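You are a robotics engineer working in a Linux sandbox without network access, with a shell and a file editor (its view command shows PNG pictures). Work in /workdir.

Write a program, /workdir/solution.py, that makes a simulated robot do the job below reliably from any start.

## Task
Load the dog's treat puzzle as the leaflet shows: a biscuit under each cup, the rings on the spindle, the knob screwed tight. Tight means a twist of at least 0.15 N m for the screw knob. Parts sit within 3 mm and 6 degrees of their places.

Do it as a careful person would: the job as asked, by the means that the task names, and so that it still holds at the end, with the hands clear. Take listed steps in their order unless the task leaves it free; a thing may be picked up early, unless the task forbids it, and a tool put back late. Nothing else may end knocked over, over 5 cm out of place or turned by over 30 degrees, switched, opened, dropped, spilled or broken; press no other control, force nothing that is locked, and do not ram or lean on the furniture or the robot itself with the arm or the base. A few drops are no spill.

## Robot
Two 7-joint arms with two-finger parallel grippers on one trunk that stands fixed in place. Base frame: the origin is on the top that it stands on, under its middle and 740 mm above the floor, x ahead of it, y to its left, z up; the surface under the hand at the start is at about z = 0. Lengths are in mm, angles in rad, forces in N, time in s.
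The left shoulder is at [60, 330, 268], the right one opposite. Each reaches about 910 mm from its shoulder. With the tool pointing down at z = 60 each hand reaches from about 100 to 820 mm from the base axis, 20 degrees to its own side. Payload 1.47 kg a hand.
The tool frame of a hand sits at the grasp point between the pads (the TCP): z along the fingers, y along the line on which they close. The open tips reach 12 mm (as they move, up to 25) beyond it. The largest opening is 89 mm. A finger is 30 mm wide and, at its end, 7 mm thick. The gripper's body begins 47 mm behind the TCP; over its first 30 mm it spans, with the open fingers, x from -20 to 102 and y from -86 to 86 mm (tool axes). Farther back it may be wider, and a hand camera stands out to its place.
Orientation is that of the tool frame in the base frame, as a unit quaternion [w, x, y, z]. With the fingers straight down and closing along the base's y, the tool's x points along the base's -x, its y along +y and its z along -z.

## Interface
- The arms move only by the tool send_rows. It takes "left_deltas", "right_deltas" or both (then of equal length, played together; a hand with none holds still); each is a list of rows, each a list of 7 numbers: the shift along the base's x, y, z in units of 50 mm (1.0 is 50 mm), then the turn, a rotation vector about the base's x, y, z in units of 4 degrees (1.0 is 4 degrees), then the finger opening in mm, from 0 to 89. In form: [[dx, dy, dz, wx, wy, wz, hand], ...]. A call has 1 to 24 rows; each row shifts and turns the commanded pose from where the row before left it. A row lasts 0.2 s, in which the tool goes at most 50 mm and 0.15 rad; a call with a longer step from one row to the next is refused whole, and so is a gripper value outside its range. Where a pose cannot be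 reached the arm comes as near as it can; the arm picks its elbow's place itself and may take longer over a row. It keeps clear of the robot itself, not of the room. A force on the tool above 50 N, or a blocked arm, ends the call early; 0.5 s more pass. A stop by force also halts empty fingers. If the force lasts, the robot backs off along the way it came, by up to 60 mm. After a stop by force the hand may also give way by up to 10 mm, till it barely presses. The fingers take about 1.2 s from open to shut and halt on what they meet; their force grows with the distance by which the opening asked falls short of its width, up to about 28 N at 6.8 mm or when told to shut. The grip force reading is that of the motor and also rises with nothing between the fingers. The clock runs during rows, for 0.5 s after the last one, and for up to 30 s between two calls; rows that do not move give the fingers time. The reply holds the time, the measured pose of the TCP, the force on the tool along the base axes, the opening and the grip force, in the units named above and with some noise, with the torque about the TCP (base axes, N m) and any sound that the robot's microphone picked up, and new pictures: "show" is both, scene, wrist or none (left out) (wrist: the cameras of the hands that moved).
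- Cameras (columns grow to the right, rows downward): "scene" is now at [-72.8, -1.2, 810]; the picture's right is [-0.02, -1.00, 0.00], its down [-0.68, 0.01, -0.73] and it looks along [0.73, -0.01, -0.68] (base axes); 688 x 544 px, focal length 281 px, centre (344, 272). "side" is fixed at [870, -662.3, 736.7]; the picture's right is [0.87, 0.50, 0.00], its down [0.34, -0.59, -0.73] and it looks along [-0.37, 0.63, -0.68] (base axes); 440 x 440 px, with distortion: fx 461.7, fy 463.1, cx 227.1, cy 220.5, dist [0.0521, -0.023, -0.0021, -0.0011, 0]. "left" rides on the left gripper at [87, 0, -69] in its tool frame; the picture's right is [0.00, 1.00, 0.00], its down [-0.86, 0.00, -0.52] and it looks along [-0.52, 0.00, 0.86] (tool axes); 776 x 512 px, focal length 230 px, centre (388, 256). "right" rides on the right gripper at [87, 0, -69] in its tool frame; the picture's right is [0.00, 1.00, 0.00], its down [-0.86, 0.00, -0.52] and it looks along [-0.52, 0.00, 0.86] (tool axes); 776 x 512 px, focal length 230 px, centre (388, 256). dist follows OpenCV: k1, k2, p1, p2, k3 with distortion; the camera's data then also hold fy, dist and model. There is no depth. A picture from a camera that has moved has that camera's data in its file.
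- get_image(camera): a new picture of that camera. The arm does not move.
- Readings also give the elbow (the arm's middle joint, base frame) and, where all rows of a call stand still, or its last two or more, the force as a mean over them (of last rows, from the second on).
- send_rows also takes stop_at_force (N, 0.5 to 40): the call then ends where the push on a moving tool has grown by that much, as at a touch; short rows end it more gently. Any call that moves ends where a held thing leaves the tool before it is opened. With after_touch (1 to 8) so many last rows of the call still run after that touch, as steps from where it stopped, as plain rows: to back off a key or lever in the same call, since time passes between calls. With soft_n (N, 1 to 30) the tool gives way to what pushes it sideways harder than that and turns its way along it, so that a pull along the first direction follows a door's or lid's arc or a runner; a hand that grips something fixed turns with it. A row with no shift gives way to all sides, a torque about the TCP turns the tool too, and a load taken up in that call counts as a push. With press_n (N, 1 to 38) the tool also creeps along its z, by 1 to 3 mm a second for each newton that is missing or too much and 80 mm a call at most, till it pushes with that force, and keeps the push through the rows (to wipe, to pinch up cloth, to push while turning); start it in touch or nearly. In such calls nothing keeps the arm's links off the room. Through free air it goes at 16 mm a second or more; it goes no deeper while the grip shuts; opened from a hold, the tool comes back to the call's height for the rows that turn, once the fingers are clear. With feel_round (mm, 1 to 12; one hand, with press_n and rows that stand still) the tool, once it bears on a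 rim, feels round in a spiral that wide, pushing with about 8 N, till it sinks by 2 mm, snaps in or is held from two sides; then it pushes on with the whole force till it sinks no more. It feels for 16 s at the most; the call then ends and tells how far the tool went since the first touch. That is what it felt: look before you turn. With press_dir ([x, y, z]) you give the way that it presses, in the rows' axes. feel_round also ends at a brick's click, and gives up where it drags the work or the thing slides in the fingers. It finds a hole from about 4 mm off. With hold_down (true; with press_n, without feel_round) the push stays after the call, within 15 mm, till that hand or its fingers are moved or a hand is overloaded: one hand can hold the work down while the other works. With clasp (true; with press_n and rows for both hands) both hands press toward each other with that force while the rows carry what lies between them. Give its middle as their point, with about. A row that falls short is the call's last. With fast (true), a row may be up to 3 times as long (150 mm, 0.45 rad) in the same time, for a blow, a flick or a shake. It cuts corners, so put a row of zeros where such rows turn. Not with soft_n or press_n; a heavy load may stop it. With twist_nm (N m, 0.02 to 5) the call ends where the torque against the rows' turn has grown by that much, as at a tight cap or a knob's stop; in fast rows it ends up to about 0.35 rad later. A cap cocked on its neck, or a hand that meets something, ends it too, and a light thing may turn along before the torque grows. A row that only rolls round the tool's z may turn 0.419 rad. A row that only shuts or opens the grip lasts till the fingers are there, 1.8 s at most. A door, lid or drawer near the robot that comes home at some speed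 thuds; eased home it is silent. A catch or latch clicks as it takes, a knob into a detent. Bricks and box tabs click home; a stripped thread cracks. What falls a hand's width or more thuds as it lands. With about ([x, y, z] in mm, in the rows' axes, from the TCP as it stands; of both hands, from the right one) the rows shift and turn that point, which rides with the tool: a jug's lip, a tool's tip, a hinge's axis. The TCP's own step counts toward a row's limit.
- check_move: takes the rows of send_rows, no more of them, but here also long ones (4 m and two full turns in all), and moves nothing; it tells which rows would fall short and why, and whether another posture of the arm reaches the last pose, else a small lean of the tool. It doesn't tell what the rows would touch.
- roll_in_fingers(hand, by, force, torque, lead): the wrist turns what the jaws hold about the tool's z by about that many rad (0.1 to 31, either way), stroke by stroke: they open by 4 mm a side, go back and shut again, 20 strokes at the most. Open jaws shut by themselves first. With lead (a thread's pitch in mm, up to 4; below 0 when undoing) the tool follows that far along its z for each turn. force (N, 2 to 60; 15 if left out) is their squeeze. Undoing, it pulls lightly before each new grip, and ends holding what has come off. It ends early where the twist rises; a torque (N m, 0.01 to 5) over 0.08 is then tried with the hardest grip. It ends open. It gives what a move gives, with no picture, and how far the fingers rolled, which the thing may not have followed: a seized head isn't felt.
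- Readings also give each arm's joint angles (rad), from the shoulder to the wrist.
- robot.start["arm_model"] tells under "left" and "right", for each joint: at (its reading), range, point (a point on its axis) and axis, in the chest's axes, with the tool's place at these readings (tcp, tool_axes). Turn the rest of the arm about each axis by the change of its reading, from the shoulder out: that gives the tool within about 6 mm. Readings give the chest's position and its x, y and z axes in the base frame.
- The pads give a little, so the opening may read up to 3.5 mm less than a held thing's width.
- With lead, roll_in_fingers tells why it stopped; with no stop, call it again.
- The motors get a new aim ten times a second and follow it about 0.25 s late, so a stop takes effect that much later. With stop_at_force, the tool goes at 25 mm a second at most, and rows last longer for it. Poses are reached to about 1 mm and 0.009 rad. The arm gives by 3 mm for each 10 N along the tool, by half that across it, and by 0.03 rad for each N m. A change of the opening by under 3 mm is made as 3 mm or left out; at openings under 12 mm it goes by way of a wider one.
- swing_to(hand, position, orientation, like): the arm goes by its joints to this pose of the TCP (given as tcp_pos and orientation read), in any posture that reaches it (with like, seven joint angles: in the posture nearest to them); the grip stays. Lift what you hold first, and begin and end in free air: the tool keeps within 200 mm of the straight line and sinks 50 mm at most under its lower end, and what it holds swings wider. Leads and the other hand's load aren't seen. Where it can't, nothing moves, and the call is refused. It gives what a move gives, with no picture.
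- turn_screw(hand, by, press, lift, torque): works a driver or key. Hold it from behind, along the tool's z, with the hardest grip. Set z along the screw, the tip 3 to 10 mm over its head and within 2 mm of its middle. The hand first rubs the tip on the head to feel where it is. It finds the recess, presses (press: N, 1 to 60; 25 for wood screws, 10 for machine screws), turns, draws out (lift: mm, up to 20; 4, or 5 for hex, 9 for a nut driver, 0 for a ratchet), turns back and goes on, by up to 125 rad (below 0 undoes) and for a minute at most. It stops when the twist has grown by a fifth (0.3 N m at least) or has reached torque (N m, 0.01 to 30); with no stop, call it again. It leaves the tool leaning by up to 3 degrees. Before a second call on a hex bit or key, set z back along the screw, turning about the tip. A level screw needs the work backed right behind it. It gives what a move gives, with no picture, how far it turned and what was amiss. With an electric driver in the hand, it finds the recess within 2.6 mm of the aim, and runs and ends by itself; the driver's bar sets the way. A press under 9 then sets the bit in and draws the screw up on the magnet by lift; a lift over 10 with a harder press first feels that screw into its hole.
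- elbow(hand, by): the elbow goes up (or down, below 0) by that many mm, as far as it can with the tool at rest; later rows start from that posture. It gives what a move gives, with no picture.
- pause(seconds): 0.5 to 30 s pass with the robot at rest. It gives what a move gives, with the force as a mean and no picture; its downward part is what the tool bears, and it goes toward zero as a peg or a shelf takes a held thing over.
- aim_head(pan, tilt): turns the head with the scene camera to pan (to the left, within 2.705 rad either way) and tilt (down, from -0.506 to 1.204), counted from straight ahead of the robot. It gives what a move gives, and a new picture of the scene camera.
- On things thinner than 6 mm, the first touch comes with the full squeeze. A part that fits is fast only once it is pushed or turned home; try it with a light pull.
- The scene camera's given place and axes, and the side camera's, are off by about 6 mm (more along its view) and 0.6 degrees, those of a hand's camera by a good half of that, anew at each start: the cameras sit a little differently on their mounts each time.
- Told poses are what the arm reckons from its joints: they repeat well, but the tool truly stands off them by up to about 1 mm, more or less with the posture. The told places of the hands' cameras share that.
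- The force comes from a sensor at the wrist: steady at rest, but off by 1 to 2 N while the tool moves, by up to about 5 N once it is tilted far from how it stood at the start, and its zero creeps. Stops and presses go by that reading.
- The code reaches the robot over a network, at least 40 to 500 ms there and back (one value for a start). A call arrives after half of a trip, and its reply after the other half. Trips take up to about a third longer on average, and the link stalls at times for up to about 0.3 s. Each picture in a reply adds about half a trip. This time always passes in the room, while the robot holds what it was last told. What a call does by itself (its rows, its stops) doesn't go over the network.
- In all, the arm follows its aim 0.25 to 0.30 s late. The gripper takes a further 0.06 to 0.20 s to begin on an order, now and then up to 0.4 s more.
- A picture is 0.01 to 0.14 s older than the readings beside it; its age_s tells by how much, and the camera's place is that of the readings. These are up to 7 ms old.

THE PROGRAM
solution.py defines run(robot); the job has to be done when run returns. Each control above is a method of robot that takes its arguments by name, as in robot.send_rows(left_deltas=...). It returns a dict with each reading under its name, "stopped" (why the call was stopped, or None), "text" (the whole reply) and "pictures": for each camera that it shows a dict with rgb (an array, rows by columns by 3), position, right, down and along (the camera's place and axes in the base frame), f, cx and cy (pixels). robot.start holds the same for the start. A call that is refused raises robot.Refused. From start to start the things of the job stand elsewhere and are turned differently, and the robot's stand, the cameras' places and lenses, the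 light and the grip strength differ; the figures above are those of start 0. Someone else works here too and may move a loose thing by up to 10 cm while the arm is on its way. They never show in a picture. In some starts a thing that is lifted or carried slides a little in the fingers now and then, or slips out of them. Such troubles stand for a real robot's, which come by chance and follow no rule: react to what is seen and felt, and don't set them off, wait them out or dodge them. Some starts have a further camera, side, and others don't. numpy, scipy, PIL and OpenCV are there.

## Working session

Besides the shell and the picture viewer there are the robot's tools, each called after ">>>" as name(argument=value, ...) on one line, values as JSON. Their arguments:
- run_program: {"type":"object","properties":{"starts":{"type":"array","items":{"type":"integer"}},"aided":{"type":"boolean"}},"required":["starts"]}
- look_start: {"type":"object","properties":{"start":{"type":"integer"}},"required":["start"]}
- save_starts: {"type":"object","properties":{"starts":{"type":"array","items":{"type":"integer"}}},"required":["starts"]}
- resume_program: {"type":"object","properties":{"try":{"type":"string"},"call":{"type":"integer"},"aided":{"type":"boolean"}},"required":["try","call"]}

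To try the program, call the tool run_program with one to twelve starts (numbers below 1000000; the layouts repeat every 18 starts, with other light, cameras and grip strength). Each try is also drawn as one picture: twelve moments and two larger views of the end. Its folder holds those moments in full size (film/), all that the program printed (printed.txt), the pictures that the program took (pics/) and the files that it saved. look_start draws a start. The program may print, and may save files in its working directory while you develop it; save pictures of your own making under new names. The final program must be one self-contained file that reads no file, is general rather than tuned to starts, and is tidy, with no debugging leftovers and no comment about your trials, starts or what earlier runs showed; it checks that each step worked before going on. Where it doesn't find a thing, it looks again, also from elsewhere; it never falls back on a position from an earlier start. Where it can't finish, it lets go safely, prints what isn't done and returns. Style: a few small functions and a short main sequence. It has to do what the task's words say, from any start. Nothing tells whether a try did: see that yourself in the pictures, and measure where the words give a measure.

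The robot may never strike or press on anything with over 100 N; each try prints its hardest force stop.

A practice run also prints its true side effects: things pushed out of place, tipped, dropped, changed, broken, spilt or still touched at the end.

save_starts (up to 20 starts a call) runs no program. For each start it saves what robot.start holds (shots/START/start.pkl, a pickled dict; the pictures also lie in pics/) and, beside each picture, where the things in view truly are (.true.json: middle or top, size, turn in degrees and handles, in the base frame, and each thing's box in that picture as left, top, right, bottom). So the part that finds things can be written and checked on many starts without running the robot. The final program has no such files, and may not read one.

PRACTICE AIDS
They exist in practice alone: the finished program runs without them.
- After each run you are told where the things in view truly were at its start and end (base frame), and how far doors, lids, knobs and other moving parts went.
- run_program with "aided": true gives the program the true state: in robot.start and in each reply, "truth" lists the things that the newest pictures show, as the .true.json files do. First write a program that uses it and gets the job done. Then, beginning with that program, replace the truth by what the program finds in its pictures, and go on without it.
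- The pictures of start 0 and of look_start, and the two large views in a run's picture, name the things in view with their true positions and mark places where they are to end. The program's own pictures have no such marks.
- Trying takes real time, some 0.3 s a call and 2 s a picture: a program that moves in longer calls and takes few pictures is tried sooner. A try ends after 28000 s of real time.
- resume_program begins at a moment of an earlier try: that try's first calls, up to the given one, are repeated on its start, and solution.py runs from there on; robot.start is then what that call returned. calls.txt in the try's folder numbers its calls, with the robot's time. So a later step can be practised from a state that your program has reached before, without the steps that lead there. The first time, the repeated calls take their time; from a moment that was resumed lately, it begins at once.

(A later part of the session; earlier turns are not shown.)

```bash
cd /workdir && ls . src runs && wc -l src/*.py && cat runs/006_start2/printed.txt | head -300
```

```text
.:
build.py
colstat.py
geo.pkl
geo.py
geofit.py
geofit2.py
leaf.py
lib0.py
mont.py
pics
rect.py
runs
shots
solution.py
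src
start0
summ.py
t_board.py
view
vis0.py

runs:
002_start0
003_start2
005_start2
006_start2

src:
a_vision.py
b_hand.py
c_task.py
d_dev.py
  404 src/a_vision.py
  164 src/b_hand.py
  311 src/c_task.py
   33 src/d_dev.py
  912 total
calib v1 ([459.17 -52.20 -0.76] 0.75)
calib v2 ([457.75 -52.13 -0.57] 0.76)
calib v3 ([456.66 -53.27 -0.98] 0.69)
calib v4 ([457.10 -54.24 -0.55] 0.77)
calibrated [0.25 -0.07 -1.10] [0.18 0.05 0.00] board [458.15 -53.40] 95.66 rms [0.05 0.05 0.17 0.08]
   cand v5 chew ring [525.57 266.84 3.74] 0.85
   cand v5 chew ring [525.24 184.46 3.21] 0.79
   cand v5 screw knob [526.19 352.92 2.24] 0.61
   cand v5 red cup [448.77 175.13 3.34] 0.72
   cand v5 yellow cup [449.81 240.84 4.78] 0.72
   cand v5 yellow cup [403.45 90.95 20.43] 0.27
   cand v5 green cup [449.71 305.51 3.26] 0.69
   cand v5 blue cup [449.88 370.99 2.55] 0.70
calib v6 ([462.82 -60.09 -6.09] 0.73)
calib v7 ([455.79 -60.21 -6.07] 0.75)
calib v8 ([451.56 -53.96 -5.93] 0.70)
calib v9 ([454.23 -48.57 -6.02] 0.77)
calibrated [-1.84 -1.40 -8.58] [0.36 0.05 0.10] board [458.92 -53.82] 96.06 rms [0.05 0.08 0.20 0.08]
   cand v10 marrow biscuit [497.31 -428.32 2.62] 0.76
   cand v10 marrow biscuit [490.57 -277.81 2.58] 0.77
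   cand v10 marrow biscuit [495.05 -378.24 2.28] 0.70
   cand v10 marrow biscuit [492.84 -328.13 2.58] 0.74
   cand v10 marrow biscuit [431.80 -164.75 20.36] 0.38
   cand v10 marrow biscuit [422.55 -318.13 1.53] 0.44
   cand v10 marrow biscuit [427.22 -395.15 1.52] 0.37
   cand v10 marrow biscuit [407.53 -196.74 20.46] 0.39
   cand v10 ring biscuit [419.77 -316.16 2.46] 0.81
   cand v10 ring biscuit [423.43 -396.42 2.45] 0.81
STEP marrow biscuit (-98 42 20.60) 0 t 40.90 68.50
   cand v11 marrow biscuit [490.91 -278.05 2.60] 0.67
  plan 0.10 right [170.00 0.00] gap 10.17
  pre v12 [491.04 -278.16 3.80] [0.13 -0.12 1.20] like 0.67
  grip 17.90 [-0.42 0.00 35.52] (0.00 -0.10 -0.10)
   held v13 [0.20 0.08 0.05] [0.02 -0.03 0.00] like 0.39
   held v13 [8.10 -0.14 -14.18] [-0.15 -26.68 -0.54] like 0.39
   board v13 [459.04 -53.79 -0.14] [0.02 0.00 0.39] like 0.78
   off [1.98 -0.91 -78.72] [-0.07 -0.17 -0.00]
   held v14 [0.05 0.07 0.03] [0.02 -0.02 0.00] like 0.39
   held v14 [-8.45 0.10 3.68] [0.21 25.35 -0.74] like 0.19
   board v14 [459.08 -53.96 0.05] [0.00 -0.05 0.00] like 0.80
   off [0.04 0.36 -0.41] [0.06 0.22 -0.00]
   held v15 [0.05 0.02 0.02] [0.00 0.01 0.00] like 0.39
   held v15 [-13.88 0.04 7.16] [0.07 23.76 -0.25] like 0.21
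   board v15 [458.99 -53.75 0.14] [0.02 -0.03 0.01] like 0.80
   off [0.02 -0.64 0.66] [0.05 0.22 -0.00]
   held v16 [-0.05 -0.01 0.01] [-0.00 -0.00 -0.00] like 0.38
   held v16 [-6.88 0.08 2.71] [0.06 25.85 -0.26] like 0.22
   board v16 [459.12 -54.04 0.16] [0.01 -0.05 -0.02] like 0.80
   off [-0.02 0.40 -0.28] [0.08 -0.27 0.00]
   held v17 [-0.00 0.02 0.02] [0.00 0.01 0.00] like 0.38
   held v17 [-14.09 0.18 8.24] [0.33 25.39 -1.20] like 0.23
   board v17 [459.06 -54.01 0.28] [-0.00 -0.05 0.01] like 0.79
   off [0.11 -0.64 -0.23] [0.06 0.24 0.00]
   stop stopped in row 3 (right hand): the force on the tool changed by as much as was asked; the  [428.21 -155.80 56.22] (0.20 -0.20 0.70)
  insert gap -0.28 [-0.76 0.10 0.28] (0.20 -0.20 0.70) 17.60
   board v18 [458.91 -53.72 -0.01] [0.01 0.01 -0.01] like 0.79
  check v18 [0.61 -0.14 -0.24] [-1.41 -0.38 0.00] like 0.63
STEP marrow biscuit (98 42 20.60) 0 t 40.90 110.50
   cand v19 marrow biscuit [497.30 -427.95 2.26] 0.63
   cand v19 marrow biscuit [496.70 -382.18 2.43] 0.44
  plan 0.26 right [120.00 0.00] gap 19.18
  pre v20 [497.16 -427.98 3.10] [-0.14 -0.03 0.84] like 0.69
  grip 18.50 [0.16 0.00 34.91] (0.10 -0.30 0.20)
   held v21 [0.07 -0.03 0.01] [-0.02 -0.16 -0.01] like 0.57
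   held v21 [0.05 -0.01 0.42] [0.01 2.68 -0.01] like 0.51
   board v21 [459.30 -53.62 0.25] [0.03 -0.00 0.04] like 0.72
   off [1.24 -0.19 -77.83] [0.11 -0.02 0.00]
   held v22 [0.08 -0.09 0.00] [-0.04 -0.06 -0.00] like 0.57
   held v22 [4.44 0.12 5.05] [-0.11 -25.68 -0.37] like 0.49
   board v22 [459.32 -53.65 0.03] [0.04 -0.06 -0.01] like 0.84
   off [-0.13 -0.39 1.05] [-0.31 -0.08 0.00]
   held v23 [-0.01 -0.06 -0.00] [-0.03 -0.05 -0.00] like 0.57
   held v23 [-2.21 -0.09 12.07] [-0.07 -17.79 -0.29] like 0.39
   board v23 [459.18 -53.87 0.26] [0.03 -0.05 -0.01] like 0.83
   off [-0.09 -0.57 0.07] [0.26 -0.08 0.00]
   held v24 [-0.03 0.01 -0.01] [-0.00 -0.04 -0.00] like 0.57
   held v24 [-2.36 0.12 13.45] [-0.02 -17.09 -0.09] like 0.40
   board v24 [459.12 -53.77 -0.07] [0.04 -0.07 0.03] like 0.83
   off [0.04 0.83 0.20] [-0.21 0.39 -0.00]
   held v25 [-0.02 -0.01 -0.00] [-0.01 -0.07 -0.00] like 0.57
   held v25 [-2.25 -0.07 12.40] [-0.02 -17.30 -0.08] like 0.39
   board v25 [459.40 -53.63 0.03] [0.03 -0.05 -0.01] like 0.83
   off [-0.05 -0.32 0.23] [0.36 -0.14 0.00]
   stop stopped in row 3 (right hand): the force on the tool changed by as much as was asked; the  [407.61 39.00 55.42] (0.20 -0.40 0.70)
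  insert gap -0.12 [-0.62 -0.16 0.12] (0.20 -0.40 0.70) 18.50
   board v26 [459.34 -53.63 0.00] [0.02 0.01 0.00] like 0.72
  check v26 [0.72 0.35 -0.08] [-0.24 -0.53 -0.00] like 0.66
STEP marrow biscuit (-98 -42 20.60) 0 t 40.90 155.20
   cand v27 marrow biscuit [492.85 -327.90 2.52] 0.63
  plan 0.12 right [180.00 0.00] gap 11.39
  pre v28 [492.95 -328.20 3.21] [0.11 -0.30 0.70] like 0.63
  grip 17.60 [0.14 0.00 35.60] (0.20 -0.20 0.20)
   held v29 [0.18 0.00 0.07] [0.00 -0.06 -0.00] like 0.34
   held v29 [6.59 -0.12 -12.56] [-0.23 -25.86 -0.83] like 0.35
   board v29 [458.88 -53.87 -0.03] [-0.04 0.05 -0.02] like 0.78
   off [-0.27 -0.34 -78.50] [-0.25 -0.07 0.00]
   held v30 [-0.04 -0.03 0.04] [-0.00 -0.04 -0.00] like 0.33
   held v30 [-11.91 -0.00 -2.96] [-0.00 4.30 0.01] like 0.24
   board v30 [458.85 -53.99 0.03] [0.00 -0.00 -0.01] like 0.86
   off [0.02 -0.46 -0.58] [-0.18 -0.12 -0.00]
   held v31 [-0.07 -0.04 0.04] [-0.00 -0.04 -0.00] like 0.33
   held v31 [-14.00 -0.00 -8.00] [-0.00 24.00 0.00] like 0.00
   board v31 [458.75 -54.04 -0.06] [-0.02 -0.01 0.02] like 0.85
   off [0.08 0.50 0.54] [-0.17 -0.14 -0.00]
   held v32 [-0.04 -0.01 0.04] [-0.00 -0.03 -0.00] like 0.33
   held v32 [-10.82 -0.04 -5.84] [-0.02 -0.02 -0.00] like 0.29
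   board v32 [459.02 -54.04 -0.15] [-0.00 -0.00 -0.01] like 0.85
   off [0.06 -0.37 -0.39] [0.32 0.34 -0.00]
   held v33 [-0.04 -0.03 0.04] [-0.00 -0.04 -0.00] like 0.33
   held v33 [-12.51 -0.05 -3.85] [-0.02 0.51 0.01] like 0.23
   board v33 [458.86 -54.13 -0.22] [-0.01 -0.01 0.00] like 0.86
   off [0.13 0.33 0.26] [-0.16 -0.20 0.00]
  insert gap -0.42 [-0.39 -0.88 0.42] (-0.60 -0.70 3.80) 17.20
   board v34 [458.82 -54.00 -0.08] [-0.06 0.02 0.03] like 0.79
  check v34 [0.18 0.18 -0.32] [-2.10 -0.19 0.00] like 0.62
STEP marrow biscuit (98 -42 20.60) 0 t 40.90 197.40
   cand v35 marrow biscuit [494.26 -379.15 2.57] 0.63
  plan 0.14 right [170.00 0.00] gap 31.04
  pre v36 [494.06 -378.55 2.22] [-0.20 0.60 -0.35] like 0.66
  grip 19.20 [-0.43 0.00 35.09] (0.40 -0.10 0.40)
   held v37 [0.12 -0.06 -0.02] [0.02 -0.08 0.00] like 0.51
   held v37 [14.65 -0.01 14.11] [-0.09 26.52 0.31] like 0.34
   board v37 [459.03 -53.77 -0.42] [0.04 -0.05 -0.01] like 0.72
   off [1.16 0.01 -78.26] [-0.15 0.12 -0.00]
   held v38 [0.02 0.13 -0.04] [0.05 -0.07 0.00] like 0.50
   held v38 [1.95 0.10 -2.13] [0.03 0.04 -0.01] like 0.51
   board v38 [458.89 -54.17 -0.43] [-0.07 -0.00 0.04] like 0.83
   off [-0.01 -0.51 -0.65] [-0.11 0.05 -0.00]
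   held v39 [-0.00 0.06 -0.04] [0.03 -0.03 0.00] like 0.50
   held v39 [3.57 -0.49 3.81] [-0.25 -32.27 -0.92] like 0.44
   board v39 [458.80 -54.16 -0.31] [-0.05 -0.00 0.01] like 0.82
   off [-0.09 -0.13 -0.10] [0.38 -0.50 0.00]
  insert gap -0.89 [-0.68 -0.36 0.89] (0.50 -0.10 2.50) 18.90
   board v40 [458.95 -53.78 -0.22] [0.02 -0.05 -0.08] like 0.74
  check v40 [0.65 0.96 -0.01] [-0.57 0.84 -0.00] like 0.66
STEP red cup (-98 42 20.60) 0 t 40.90 235.20
   cand v41 red cup [449.63 174.98 3.87] 0.81
  plan 1.12 left [170.00 0.00] gap 15.56
  pre v42 [449.64 175.07 3.94] [0.01 0.09 0.07] like 0.69
  grip 19.60 [-0.33 0.00 55.70] (-0.50 -0.20 0.20)
   held v43 [-0.22 -0.04 0.02] [-0.12 -0.58 0.01] like 0.60
   held v43 [0.12 -0.02 -1.39] [-0.15 -1.92 -0.16] like 0.62
   board v43 [458.63 -53.46 0.04] [0.09 0.02 -0.37] like 0.63
   off [-1.44 0.40 -75.04] [-0.25 -0.04 0.00]
   held v44 [0.13 -0.22 -0.00] [-0.18 -0.26 -0.02] like 0.58
   held v44 [0.14 -0.22 -0.28] [-0.21 -0.64 -0.15] like 0.59
   board v44 [458.85 -53.49 0.19] [0.13 -0.00 -0.04] like 0.68
   off [0.19 0.45 -1.29] [0.13 -0.39 0.00]
   held v45 [-0.08 -0.08 -0.01] [-0.06 -0.23 0.00] like 0.58
   held v45 [0.47 0.02 -1.45] [-0.11 -1.03 -0.12] like 0.59
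   board v45 [458.86 -53.62 0.22] [0.12 -0.01 0.03] like 0.69
   off [0.04 0.43 -0.14] [0.01 -0.57 0.00]
   held v46 [-0.05 0.27 -0.02] [-0.18 -0.07 -0.05] like 0.59
   held v46 [0.87 0.36 -2.15] [-0.09 -1.00 -0.11] like 0.59
   board v46 [458.91 -53.46 0.25] [0.14 -0.00 0.00] like 0.68
   off [-0.81 -0.47 -0.12] [0.05 -0.27 -0.00]
   held v47 [0.01 0.00 -0.03] [-0.08 -0.05 -0.02] like 0.58
   held v47 [1.03 0.09 -2.36] [-0.04 -0.99 -0.04] like 0.62
   board v47 [458.56 -53.23 0.33] [0.14 -0.01 -0.01] like 0.68
   off [0.28 0.24 0.22] [0.04 0.14 0.00]
   stop stopped in row 4 (left hand): the force on the tool changed by as much as was asked; the c [425.56 -155.23 76.95] (-0.60 0.30 0.60)
  insert gap 0.60 [-0.19 0.12 -0.60] (-0.60 0.30 0.60) 19.60
   board v48 [458.86 -53.28 0.20] [0.14 0.02 -0.01] like 0.71
  check v48 [-0.18 -0.57 -0.13] [-1.14 -0.47 -0.00] like 0.74
STEP yellow cup (98 42 20.60) 0 t 282.10 239.20
   cand v49 yellow cup [449.53 240.08 3.62] 0.76
   cand v49 yellow cup [443.15 223.66 1.60] 0.28
  plan 1.49 left [160.00 0.00] gap 17.21
  pre v50 [449.59 240.16 3.72] [0.06 0.08 0.09] like 0.72
  grip 20.00 [0.01 0.00 56.73] (-0.50 0.10 0.60)
   held v51 [-0.24 -0.12 -0.07] [-0.30 -0.57 0.32] like 0.73
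   held v51 [0.23 -0.10 -1.50] [-0.27 -1.48 0.33] like 0.74
   board v51 [457.36 -53.75 0.03] [-0.05 0.06 -0.00] like 0.76
   off [-1.96 0.46 -74.86] [-0.42 -0.67 0.01]
   held v52 [0.00 -0.00 -0.08] [-0.03 -0.12 0.13] like 0.68
   held v52 [0.28 0.00 -0.85] [-0.03 -0.58 0.12] like 0.69
   board v52 [457.61 -53.77 -0.01] [0.05 0.10 0.03] like 0.75
   off [-0.29 1.27 -1.05] [-0.02 0.15 0.16]
   held v53 [0.04 0.03 -0.08] [-0.03 -0.07 -0.19] like 0.67
   held v53 [0.30 0.02 -0.80] [-0.04 -0.46 -0.22] like 0.68
   board v53 [457.73 -53.59 -0.18] [0.05 0.08 0.01] like 0.75
   off [-0.37 0.30 -0.02] [-0.02 0.08 -0.02]
   held v54 [0.04 0.01 -0.08] [0.01 -0.03 -0.05] like 0.67
   held v54 [0.29 0.01 -0.75] [0.01 -0.39 -0.07] like 0.67
   board v54 [457.48 -53.59 -0.18] [0.04 0.10 -0.01] like 0.77
   off [0.56 0.38 -0.01] [-0.04 0.05 -0.07]
   held v55 [0.02 -0.01 -0.08] [-0.02 -0.03 -0.02] like 0.67
   held v55 [0.23 -0.01 -0.65] [-0.02 -0.34 -0.03] like 0.68
   board v55 [457.83 -53.51 -0.17] [0.05 0.08 0.00] like 0.74
   off [-0.46 -0.65 0.04] [-0.06 0.03 -0.09]
   stop stopped in row 4 (left hand): the force on the tool changed by as much as was asked; the c [406.36 39.67 77.35] (-0.40 0.30 0.80)
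  insert gap 0.42 [-0.67 0.10 -0.42] (-0.40 0.30 0.80) 19.60
   board v56 [457.64 -53.59 -0.02] [-0.01 0.04 -0.00] like 0.75
  check v56 [0.29 0.63 0.13] [0.64 0.34 -0.17] like 0.71
STEP green cup (-98 -42 20.60) 0 t 327.60 239.20
   cand v57 green cup [449.60 305.06 3.27] 0.68
  plan 0.77 left [180.00 0.00] gap 19.21
  pre v58 [449.61 305.17 3.70] [0.01 0.11 0.43] like 0.71
  grip 20.00 [-0.38 0.00 56.35] (-0.30 -0.20 0.80)
   held v59 [-0.38 -0.24 -0.06] [-0.01 -0.39 1.11] like 0.62
   held v59 [-0.28 -0.23 -1.25] [0.31 -2.84 0.47] like 0.61
   board v59 [458.86 -52.95 -0.02] [0.02 0.00 0.02] like 0.46
   off [0.38 0.47 -75.09] [-0.06 -0.30 0.72]
   held v60 [0.02 -0.01 -0.03] [-0.20 -0.08 0.12] like 0.55
   held v60 [0.72 0.14 -2.51] [0.29 -3.20 -0.51] like 0.54
   board v60 [458.71 -53.17 -0.03] [0.07 0.00 -0.03] like 0.58
   off [-0.51 0.23 -0.05] [-0.01 -0.02 0.30]
   held v61 [0.04 0.07 -0.03] [-0.15 -0.10 0.11] like 0.56
   held v61 [0.86 0.24 -2.77] [0.26 -3.27 -1.08] like 0.57
   board v61 [458.74 -53.03 0.00] [0.08 0.01 0.01] like 0.58
   off [-0.65 0.27 0.10] [0.03 -0.21 -0.08]
   held v62 [0.04 0.09 -0.05] [-0.13 -0.03 -0.23] like 0.60
   held v62 [0.82 0.19 -2.85] [0.39 -3.27 -1.57] like 0.59
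   board v62 [458.62 -53.27 -0.00] [0.09 0.01 0.01] like 0.59
   off [0.29 -0.74 0.13] [0.11 -0.31 -0.32]
   held v63 [0.02 0.07 -0.04] [-0.21 -0.01 -0.34] like 0.57
   held v63 [0.93 0.22 -3.03] [0.35 -3.34 -1.04] like 0.57
   board v63 [458.88 -53.08 0.09] [0.07 0.00 0.01] like 0.60
   off [0.29 0.19 0.19] [0.28 0.04 -0.14]
   stop stopped in row 4 (left hand): the force on the tool changed by as much as was asked; the c [509.66 -146.73 76.85] (-0.40 0.40 1.00)
  insert gap 0.15 [0.03 -0.07 -0.15] (-0.40 0.40 1.00) 20.00
   board v64 [458.57 -53.21 0.17] [0.06 0.01 -0.04] like 0.62
  check v64 [0.76 -0.92 0.15] [-0.28 -1.12 1.26] like 0.68
STEP blue cup (98 -42 20.60) 0 t 369.40 239.20
   cand v65 blue cup [449.69 369.82 3.36] 0.66
  plan 1.19 left [180.00 0.00] gap 46.39
  pre v66 [449.74 370.01 3.82] [0.05 0.19 0.46] like 0.69
  grip 19.60 [-0.11 0.00 56.12] (-0.40 0.00 0.40)
   held v67 [-0.30 0.11 -0.05] [0.01 -0.83 0.60] like 0.66
   held v67 [-0.13 0.12 -1.39] [-0.05 -2.03 0.60] like 0.69
   board v67 [457.41 -53.12 -0.07] [-0.00 0.03 0.05] like 0.72
   off [-1.08 0.79 -75.23] [-0.12 -0.63 0.48]
   held v68 [-0.13 0.01 -0.03] [-0.01 -0.24 -0.32] like 0.62
   held v68 [0.25 -0.01 -1.27] [-0.05 -0.94 -0.08] like 0.63
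   board v68 [457.52 -53.22 -0.10] [0.01 0.03 0.03] like 0.85
   off [-0.09 -0.01 0.30] [-0.10 0.08 -0.35]
   stop stopped in row 4 (left hand): the force on the tool changed by as much as was asked; the c [489.66 48.17 76.75] (-0.50 0.10 0.90)
  insert gap 0.21 [-0.63 0.15 -0.21] (-0.50 0.10 0.90) 19.60
   board v69 [457.35 -53.40 -0.40] [-0.00 0.03 -0.01] like 0.82
  check v69 [-0.09 -0.52 -0.01] [-1.32 0.91 0.56] like 0.68
STEP ring biscuit (0 0 26.50) 0 t 403.00 239.20
   cand v70 ring biscuit [420.47 -315.72 3.57] 0.78
  plan 0.05 right [190.00 0.00] gap 18.65
  pre v71 [420.50 -315.93 3.73] [0.03 -0.22 0.16] like 0.69
  grip 40.00 [-0.11 0.00 25.59] (0.00 -0.30 0.60)
   held v72 [-0.40 0.07 0.02] [0.03 -0.32 0.02] like 0.47
   held v72 [-4.82 0.12 6.40] [0.13 0.44 -0.04] like 0.62
   board v72 [458.97 -54.14 -0.19] [-0.03 0.07 0.35] like 0.77
   off [6.16 2.09 -5.82] [0.05 0.50 -0.00]
   held v73 [-0.07 0.01 0.00] [0.08 -0.05 -0.01] like 0.65
   held v73 [0.29 -0.00 -0.48] [0.07 0.03 -0.02] like 0.64
   board v73 [458.77 -54.04 -0.14] [-0.05 0.03 0.04] like 0.77
   off [-0.07 0.38 -0.28] [-0.46 -0.09 -0.00]
   held v74 [-0.02 0.00 0.01] [0.08 -0.06 -0.01] like 0.64
   held v74 [-0.43 0.02 0.48] [0.08 -0.32 -0.01] like 0.65
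   board v74 [458.88 -53.89 -0.40] [-0.04 0.01 -0.00] like 0.76
   off [0.06 0.25 -0.20] [-0.01 0.34 -0.00]
   stop stopped in row 5 (right hand): the force on the tool changed by as much as was asked; the  [463.61 -51.50 115.82] (0.30 -0.20 -0.10)
  insert gap 57.75 [-0.25 0.37 -57.75] (0.30 -0.20 -0.10) 40.00
   board v75 [458.91 -54.04 -0.38] [-0.07 0.04 -0.01] like 0.74
  check v75 [0.04 -1.21 0.03] [0.03 0.15 -0.00] like 0.03
STEP chew ring (0 0 38.50) 0 t 406.50 438.60
   cand v76 chew ring [525.57 266.77 3.40] 0.86
  plan 0.10 left [190.00 0.00] gap 12.57
  pre v77 [525.60 266.76 3.59] [0.04 -0.02 0.19] like 0.83
  grip 46.40 [-1.17 0.00 24.95] (-0.50 -0.40 1.20)
   held v78 [0.16 -0.11 0.13] [-0.05 0.01 -0.00] like 0.60
   held v78 [-2.87 -0.13 2.78] [-0.05 -2.02 -0.06] like 0.69
   board v78 [458.10 -53.46 0.09] [0.07 -0.02 -0.45] like 0.79
   off [1.29 -0.88 -9.38] [-1.23 -1.40 -0.00]
   held v79 [-0.01 -0.02 0.00] [-0.02 -0.02 -0.01] like 0.69
   held v79 [0.02 -0.02 -0.02] [-0.03 -0.02 -0.04] like 0.69
   board v79 [458.12 -53.44 0.36] [0.05 -0.02 0.03] like 0.80
   off [0.56 0.46 -0.52] [0.32 0.17 0.00]
   held v80 [-0.00 -0.00 -0.00] [-0.03 -0.01 -0.02] like 0.69
   held v80 [0.09 -0.00 -0.07] [-0.04 0.05 -0.05] like 0.69
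   board v80 [458.24 -53.34 0.16] [0.06 -0.02 -0.02] like 0.81
   off [-0.42 0.19 -0.07] [-0.18 0.11 -0.00]
   held v81 [0.01 0.01 0.00] [-0.02 0.01 -0.01] like 0.69
   held v81 [0.06 0.01 -0.03] [-0.03 0.06 -0.04] like 0.69
   board v81 [458.12 -53.47 0.12] [0.06 -0.03 0.01] like 0.81
   off [0.46 -0.03 0.38] [-0.16 0.10 0.00]
   held v82 [-0.01 0.00 -0.00] [-0.01 -0.00 -0.00] like 0.70
   held v82 [0.06 0.00 -0.06] [-0.02 0.04 -0.02] like 0.70
   board v82 [458.10 -53.23 0.16] [0.09 -0.03 0.00] like 0.80
   off [-0.64 -0.10 -0.59] [0.33 -0.39 0.00]
   stop stopped in row 4 (left hand): the force on the tool changed by as much as was asked; the c [459.86 -55.43 115.55] (-1.00 -0.20 0.50)
  insert gap 49.01 [0.20 -0.13 -49.01] (-1.00 -0.20 0.50) 46.40
   held v83 [0.31 0.03 -0.01] [-0.01 -0.53 0.01] like 0.69
   held v83 [0.07 0.03 -0.21] [0.01 -1.61 0.02] like 0.71
   board v83 [458.16 -53.40 0.04] [0.07 -0.02 -0.02] like 0.81
   off [0.12 0.41 3.49] [-0.54 -0.30 0.00]
   held v84 [-0.06 0.03 -0.02] [-0.03 -0.30 -0.01] like 0.71
   held v84 [-0.16 0.01 -0.30] [-0.01 -1.08 -0.02] like 0.71
   board v84 [458.50 -53.39 -0.02] [0.07 -0.01 0.01] like 0.82
   off [-0.59 -0.43 -0.66] [-0.14 -0.42 -0.00]
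   held v85 [-0.10 -0.01 -0.04] [-0.02 -0.27 -0.00] like 0.71
   held v85 [-0.10 -0.02 -0.28] [-0.01 -0.78 -0.02] like 0.70
   board v85 [458.30 -53.29 0.28] [0.07 -0.03 0.01] like 0.80
   off [0.50 0.59 0.35] [-0.33 -0.10 0.00]
```

```bash
cd /workdir && cat src/a_vision.py
```

```text
"""Loads the dog's treat puzzle in the order of its leaflet.

Every part is found by fitting its shape to the pictures of the hand cameras,
set down under force control, and looked at again before the next step begins.
Poses are 4 x 4 matrices in the base frame; lengths are in mm, angles in rad.
"""
from collections import namedtuple
from dataclasses import dataclass
from functools import lru_cache

import cv2
import numpy as np
from numpy import pi, radians
from numpy.linalg import inv, norm
from scipy.optimize import least_squares
from scipy.spatial.transform import Rotation


class Trouble(Exception):
    """A step did not work."""


# ---------------------------------------------------------------- poses

def pose(shift=(0, 0, 0), turn=(0, 0, 0)):
    T = np.eye(4)
    T[:3, :3] = Rotation.from_rotvec(turn).as_matrix()
    T[:3, 3] = shift
    return T


def nudged(T, shift=(0, 0, 0), turn=(0, 0, 0)):
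    """T, turned about its own origin and shifted, both in the base's axes."""
    moved = pose(turn=turn) @ T
    moved[:3, 3] = T[:3, 3] + shift
    return moved


def between(A, B):
    """The shift and the turn that nudge A to B."""
    turn = Rotation.from_matrix(B[:3, :3] @ A[:3, :3].T).as_rotvec()
    return B[:3, 3] - A[:3, 3], turn


def apply(T, points):
    return np.asarray(points) @ T[:3, :3].T + T[:3, 3]


def unit(v):
    return v / (norm(v, axis=-1, keepdims=True) + 1e-9)


def wrap(angle, period=2 * pi):
    return (angle + period / 2) % period - period / 2


def grid(*axes):
    return np.stack(np.meshgrid(*axes), -1).reshape(-1, len(axes)).astype(float)


def span(half, step):
    return np.arange(-half, half + step / 2, step)


# ---------------------------------------------------------------- the puzzle

# An upright prism or cone, round if it has no sides. r0 and r1 are its inner
# radius at the foot and at the top; its bore widens upward by flare.
Solid = namedtuple("Solid", "colour z0 z1 r0 r1 bore flare sides phase x y",
                   defaults=(0, 0, 0, 0, 0, 0))
Seat = namedtuple("Seat", "sides phase x y")
# width: between the jaws; hold: the height of the finger tips on the part.
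Kind = namedtuple("Kind", "shape height width hold")

BOARD_TOP, SPINDLE_FOOT, SPINDLE_TOP = 20.6, 26.5, 91.1
SEATS = {"red": Seat(0, 0, -98, 42), "yellow": Seat(4, 0, 98, 42),
         "green": Seat(6, pi / 6, -98, -42), "blue": Seat(5, -pi / 2, 98, -42)}


def seat_shape(colour):
    seat = SEATS[colour]
    return (Solid(colour, BOARD_TOP, BOARD_TOP + 8, 24.25, 24.25, 20.2, 1.7, *seat),
            Solid(colour, BOARD_TOP, BOARD_TOP + 5, 14.6, 14.6, 11.6, 1.0, 0, 0, seat.x, seat.y))


def cup_shape(colour):
    return (Solid(colour, 0, 27.9, 19.4, 19.4, 0, 0, *SEATS[colour][:2]),
            Solid(colour, 27.9, 47.9, 7.3, 8.8))


KINDS = {
    "board": Kind(sum(map(seat_shape, SEATS), ()) + (
        Solid(None, BOARD_TOP, SPINDLE_FOOT, 17.8, 17.8),
        Solid(None, SPINDLE_FOOT, SPINDLE_TOP, 6, 6)), SPINDLE_TOP, 0, 0),
    "marrow biscuit": Kind((Solid("tan", 0.8, 18.8, 10, 10), Solid(None, 18.8, 19.6, 9, 8.6),
                            Solid(None, 0.2, 19.8, 5.4, 5.4)), 20, 20, 10.5),
    "ring biscuit": Kind((Solid("brown", 0.2, 11.5, 21, 21, 8.6),), 12, 42, 2),
    "chew ring": Kind((Solid("purple", 0, 11.9, 24.55, 24.55, 6.6),), 12, 50, 2),
    "screw knob": Kind((Solid("orange", 0, 17.2, 17.6, 17.8),
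                        Solid("orange", 17.2, 23.9, 16, 15)), 28, 36, 3),
    **{f"{colour} cup": Kind(cup_shape(colour), 48, 20, 31) for colour in SEATS},
}

# The range of hue, in degrees, and the least saturation of each colour.
COLOURS = {"red": (-14, 12, 0.4), "brown": (12, 29, 0.33), "orange": (14, 37, 0.5),
           "tan": (12, 41, 0.27), "yellow": (35, 62, 0.58), "green": (95, 148, 0.36),
           "blue": (205, 236, 0.38), "purple": (244, 290, 0.27)}


@dataclass(eq=False)
class Thing:
    kind: str
    T: np.ndarray

    @property
    def shape(self):
        return KINDS[self.kind].shape

    @property
    def middle(self):
        return apply(self.T, (0, 0, KINDS[self.kind].height / 2))


def contains(solid, points, margin=0.1):
    x, y = points[..., 0] - solid.x, points[..., 1] - solid.y
    r = np.hypot(x, y)
    if solid.sides:
        r *= np.cos(wrap(np.arctan2(y, x) - solid.phase, 2 * pi / solid.sides))
    z = points[..., 2]
    up = (z - solid.z0) / (solid.z1 - solid.z0)
    inner = solid.bore + solid.flare * up + margin if solid.bore else -1
    return ((z > solid.z0 + margin) & (z < solid.z1 - margin)
            & (r > inner) & (r < solid.r0 + (solid.r1 - solid.r0) * up - margin))


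def level(angles):
    return np.stack([np.cos(angles), np.sin(angles), np.zeros_like(angles)], -1)


def rim(solid, radius, z, pitch):
    """Points along one level edge of a solid, and the edge's direction there."""
    if solid.sides:
        half = pi / solid.sides
        count = max(1, int(2 * radius * np.tan(half) / pitch))
        angles = solid.phase + np.repeat(np.arange(solid.sides), count) * 2 * half
        along = np.tile(np.linspace(-1, 1, count + 2)[1:-1], solid.sides) * np.tan(half)
    else:
        angles = np.linspace(0, 2 * pi, max(6, int(2 * pi * radius / pitch)), endpoint=False)
        along = 0 * angles
    ways = level(angles + pi / 2)
    return radius * (level(angles) + along[:, None] * ways) + (solid.x, solid.y, z), ways


@lru_cache(None)
def rims(shape):
    found = []
    for s in shape:
        found += [rim(s, s.r0, s.z0, 2), rim(s, s.r1, s.z1, 2)]
        if s.bore:
            found += [rim(s, s.bore, s.z0, 2), rim(s, s.bore + s.flare, s.z1, 2)]
    return found


def flanks(solid, eye):
    """Points along a solid's upright edges, or along its outline as seen from eye."""
    axis = np.array([solid.x, solid.y, 0])
    if solid.sides:
        half = pi / solid.sides
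        outs = level(solid.phase + (2 * np.arange(solid.sides) + 1) * half) / np.cos(half)
    else:
        x, y, z = eye - axis
        radius = solid.r0 + (solid.r1 - solid.r0) * (z - solid.z0) / (solid.z1 - solid.z0)
        spread = np.arccos(np.clip(radius / (np.hypot(x, y) + 1e-9), -1, 1))
        outs = level(np.arctan2(y, x) + np.array([spread, -spread]))
    up = np.linspace(0, 1, int((solid.z1 - solid.z0) / 2) + 2)[1:-1, None]
    for out in outs:
        foot = axis + solid.r0 * out + (0, 0, solid.z0)
        rise = (solid.r1 - solid.r0) * out + (0, 0, solid.z1 - solid.z0)
        yield foot + up * rise, np.ones_like(up) * unit(rise)


def edges(shape, eye):
    found = rims(shape) + [edge for solid in shape for edge in flanks(solid, eye)]
    return np.vstack([p for p, _ in found]), np.vstack([w for _, w in found])


@lru_cache(None)
def flesh(shape):
    """Points well inside the shape, by the colour that they show."""
    points = {}
    for s in shape:
        if s.colour:
            radius = (s.r0 + s.bore + s.flare / 2) / 2 if s.bore else 0.6 * s.r0
            ups = (0.2, 0.8) if s.z1 - s.z0 > 15 else (0.6,)
            for up in ups:
                points.setdefault(s.colour, []).append(
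                    rim(s, radius, s.z0 + up * (s.z1 - s.z0), 14)[0])
    return {colour: np.vstack(p) for colour, p in points.items()}


# ---------------------------------------------------------------- the gripper

MOUNT = pose((86.6, 0, -68.6), (0, -0.5436, 0)) @ pose(turn=(0, 0, pi / 2))


def tip(opening):
    """How far the finger tips reach beyond the TCP: they swing on 55 mm links."""
    return np.sqrt(55 ** 2 - (opening / 2 - 9) ** 2) - 30


def finger_boxes(opening):
    """Low and high corners, in the tool frame, of boxes round the fingers."""
    end, y = tip(opening), opening / 2
    boxes = [((-19, -y - 30, -60), (19, y + 30, end - 37))]
    for thick, back in ((7, 0), (14, 14)):
        boxes += [((-15, y, end - 37), (15, y + thick, end - back)),
                  ((-15, -y - thick, end - 37), (15, -y, end - back))]
    return np.array(boxes, float)


# ---------------------------------------------------------------- seeing

def lookup(image, pixels):
    """The image's values at an array of pixels; zero outside of it."""
    flat = pixels.reshape(-1, 2).astype(np.float32)
    rows = np.resize(flat, (len(flat) // 4096 + 1, min(4096, len(flat) + 1), 2))
    values = cv2.remap(image, rows, None, cv2.INTER_LINEAR)
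    channels = image.shape[2:]
    return values.reshape(-1, *channels)[:len(flat)].reshape(*pixels.shape[:-1], *channels)


def colour_maps(rgb):
    hsv = cv2.cvtColor(cv2.GaussianBlur(rgb.astype(np.float32) / 255, (0, 0), 1), cv2.COLOR_RGB2HSV)
    maps = {}
    for colour, (low, high, least) in COLOURS.items():
        off = np.abs(wrap(hsv[..., 0] - (low + high) / 2, 360)) - (high - low) / 2
        match = np.clip(0.5 - off / 4, 0, 1) * np.clip(0.5 + (hsv[..., 1] - least) / 0.12, 0, 1)
        maps[colour] = cv2.GaussianBlur(match.astype(np.float32), (0, 0), 1)
    return maps


def gradients(rgb):
    """Colour slopes in linear light, where blur does not move an edge."""
    light = cv2.GaussianBlur((rgb.astype(np.float32) / 255) ** 2.2, (0, 0), 0.6)
    around = cv2.GaussianBlur(light.mean(2), (0, 0), 6)[..., None] + 0.01
    gain = 0.2 / around ** 0.6
    return cv2.Scharr(light, -1, 1, 0) * gain, cv2.Scharr(light, -1, 0, 1) * gain


class View:
    """A picture of a hand camera, ready for matching shapes."""

    def __init__(self, picture, opening, camera_error):
        self.told = pose(picture["position"])
        axes = np.array([picture["right"], picture["down"], picture["along"]]).T
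        self.told[:3, :3] = Rotation.from_matrix(axes).as_matrix()
        self.camera = self.told @ camera_error
        self.tool = self.told @ inv(MOUNT)
        self.opening = opening
        self.f = picture["f"]
        self.centre = np.array([picture["cx"], picture["cy"]]) - 0.5
        self.colours = colour_maps(picture["rgb"])
        self.gx, self.gy = gradients(picture["rgb"])
        self.ridges = [self.ridge_map(k * pi / 8) for k in range(8)]

    def ridge_map(self, angle):
        """Where there is an edge across this direction, give or take a pixel."""
        along, across = (self.gx * np.float32(np.cos(a)) + self.gy * np.float32(np.sin(a))
                         for a in (angle, angle + pi / 2))
        strength = np.clip(norm(along, axis=2) - 0.7 * norm(across, axis=2), 0, 1)
        return cv2.GaussianBlur(cv2.dilate(strength, np.ones((3, 3))), (0, 0), 1)

    def project(self, points, camera=None):
        seen = apply(inv(self.camera if camera is None else camera), points)
        return self.f * seen[..., :2] / np.maximum(seen[..., 2:], 1) + self.centre

    def sees(self, points, things=()):
        """Which points lie in the picture, hidden by neither the hand nor the things."""
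        eye = self.camera[:3, 3]
        pixels = self.project(points)
        clear = ((pixels > 4) & (pixels < self.centre * (2, 1.58) - 4)).all(1)
        start, end = apply(inv(self.tool), eye), apply(inv(self.tool), points)
        for low, high in finger_boxes(self.opening):
            a, b = ((corner - start) / (end - start + 1e-9) for corner in (low - 0.8, high + 0.8))
            clear &= np.minimum(a, b).max(1) > np.minimum(np.maximum(a, b).min(1), 1)
        for thing in things:
            local = apply(inv(thing.T), points)
            rays = unit(apply(inv(thing.T), eye) - local)
            for s in thing.shape:
                size = np.hypot(1.25 * max(s.r0, s.r1), (s.z1 - s.z0) / 2)
                gap = (s.x, s.y, (s.z0 + s.z1) / 2) - local
                ahead = (gap * rays).sum(1)
                near = np.flatnonzero(clear & (norm(gap - ahead[:, None] * rays, axis=1) < size))
                steps = np.maximum(ahead[near, None] - size, 0.5) + np.arange(0, 2 * size, 0.9)
                marched = local[near, None] + steps[..., None] * rays[near, None]
                clear[near[contains(s, marched).any(1)]] = False
        return clear

    def outline(self, thing, others=()):
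        """The thing's visible edge points, and the edges' normals in the picture."""
        points, ways = edges(thing.shape, apply(inv(thing.T), self.camera[:3, 3]))
        ahead, points = apply(thing.T, points + 0.1 * ways), apply(thing.T, points)
        shown = self.sees(points, [thing, *others])
        ways = unit(self.project(ahead[shown]) - self.project(points[shown]))
        return points[shown], ways[:, ::-1] * (-1, 1)

    def nearest_edges(self, pixels, normals, reach):
        """How far along each normal the picture's edge lies, and its strength."""
        steps = span(reach + 0.5, 0.5)
        slope = 0
        for aside in (-1, 0, 1):
            line = pixels + aside * normals[:, ::-1] * (1, -1)
            line = line[:, None] + steps[:, None] * normals[:, None]
            slope = slope + (lookup(self.gx, line) * normals[:, None, :1]
                             + lookup(self.gy, line) * normals[:, None, 1:]) / 3
        slope = norm(slope, axis=2)
        before, here, after = slope[:, :-2], slope[:, 1:-1], slope[:, 2:]
        peaks = ((here >= before) & (here > after)) * here * np.exp(-(steps[1:-1] / reach) ** 2)
        best = np.arange(len(pixels)), peaks.argmax(1)
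        bend = np.minimum(before[best] - 2 * here[best] + after[best], -1e-6)
        offsets = steps[1:-1][best[1]] + np.clip((before[best] - after[best]) / bend / 4, -0.5, 0.5)
        return offsets, np.minimum(here[best], 1) * (peaks[best] > 0)

    def colour_match(self, thing, shifts, others=None):
        """The share of the thing that shows its colour, for each shift of it."""
        total, count = np.zeros(len(shifts)), 0.5
        for colour, points in flesh(thing.shape).items():
            points = apply(thing.T, points)
            if others is not None:
                points = points[self.sees(points, others)]
            total += lookup(self.colours[colour], self.project(points + shifts[:, None])).sum(1)
            count += len(points)
        return total / count

    def edge_match(self, thing, shifts, others=()):
        """The share of the thing's edges that the picture shows, for each shift of it."""
        points, normals = self.outline(thing, others)
        bins = np.round(np.arctan2(normals[:, 1], normals[:, 0]) * 8 / pi).astype(int) % 8
        pixels = self.project(points + shifts[:, None])
        total = sum(lookup(self.ridges[k], pixels[:, bins == k]).sum(1) for k in range(8))
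        return total / (len(points) + 10)

    def likeness(self, thing, others=()):
        """From 0 to 1: how well the picture bears out the thing at its exact pose."""
        points, normals = self.outline(thing, others)
        offsets, strength = self.nearest_edges(self.project(points), normals, 2)
        sharp = (np.minimum(2 * strength, 1) * np.exp(-(offsets / 1.2) ** 2)).sum() / (len(points) + 10)
        return sharp * min(1, self.colour_match(thing, np.zeros((1, 3)), others)[0] / 0.7)


def fit(views, thing, slack, others=(), axes=np.eye(3), reaches=(4, 3, 3, 2, 2, 2, 1.5, 1.5, 1.5)):
    """The thing, moved so that its edges lie on those of the pictures.

    slack is how far it may well be from its pose: three shifts and three turns
    in degrees, along the given axes.
    """
    basis = np.kron(np.eye(2), axes)
    prior = basis @ np.diag(1 / np.r_[slack[:3], radians(slack[3:])] ** 2) @ basis.T
    fitted = Thing(thing.kind, thing.T)
    for reach in reaches:
        normal, pull = prior.copy(), prior @ np.concatenate(between(fitted.T, thing.T))
        for view in views:
            points, normals = view.outline(fitted, others)
            pixels = view.project(points)
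            offsets, strength = view.nearest_edges(pixels, normals, reach)
            slopes = np.stack([((view.project(points + 0.01 * e) - pixels) * normals).sum(1) * 100
                               for e in np.eye(3)], 1)
            slopes = np.hstack([slopes, np.cross(points - fitted.T[:3, 3], slopes)])
            weights = (strength / (1 + (offsets / (0.45 * reach)) ** 2)) ** 2
            normal += slopes.T @ (slopes * weights[:, None])
            pull += slopes.T @ (offsets * weights)
        change = 1.3 * np.linalg.solve(normal, pull)
        fitted.T = nudged(fitted.T, change[:3], change[3:])
    return fitted


def candidates(view, kind, poses, shifts, others=(), count=1, apart=8):
    """The best matches of a kind among all these poses, each under all these shifts."""
    colours = [view.colour_match(Thing(kind, T), shifts) for T in poses]
    least = max(0.1, 0.6 * np.max(colours))
    scored = []
    for T, colour in zip(poses, colours):
        likely = np.flatnonzero(colour > least)
        patches = np.round(shifts[likely] / 50)
        for patch in np.unique(patches, axis=0):
            among = likely[(patches == patch).all(1)]
            middle = shifts[among].mean(0)
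            score = colour[among] * view.edge_match(
                Thing(kind, nudged(T, middle)), shifts[among] - middle, others)
            scored.append((score.max(), Thing(kind, nudged(T, shifts[among[score.argmax()]]))))
    best = []
    for _, thing in sorted(scored, key=lambda entry: -entry[0]):
        if len(best) < count and all(norm(thing.middle - b.middle) >= apart for b in best):
            best.append(thing)
    return best


def search_board(view, around):
    """The board's pose in one picture, with no trust in the camera's place, or None."""
    turns = [pose((*around[:2], 0), (0, 0, yaw)) for yaw in np.arange(0, 2 * pi, radians(4))]
    for rough in candidates(view, "board", turns, grid(span(200, 5), span(200, 5), [0])):
        turns = [nudged(rough.T, turn=(0, 0, yaw)) for yaw in radians(span(3, 1))]
        for board in candidates(view, "board", turns, grid(span(4, 1), span(4, 1), span(10, 2))):
            return fit([view], board, (10, 10, 10, 1, 1, 3))
```

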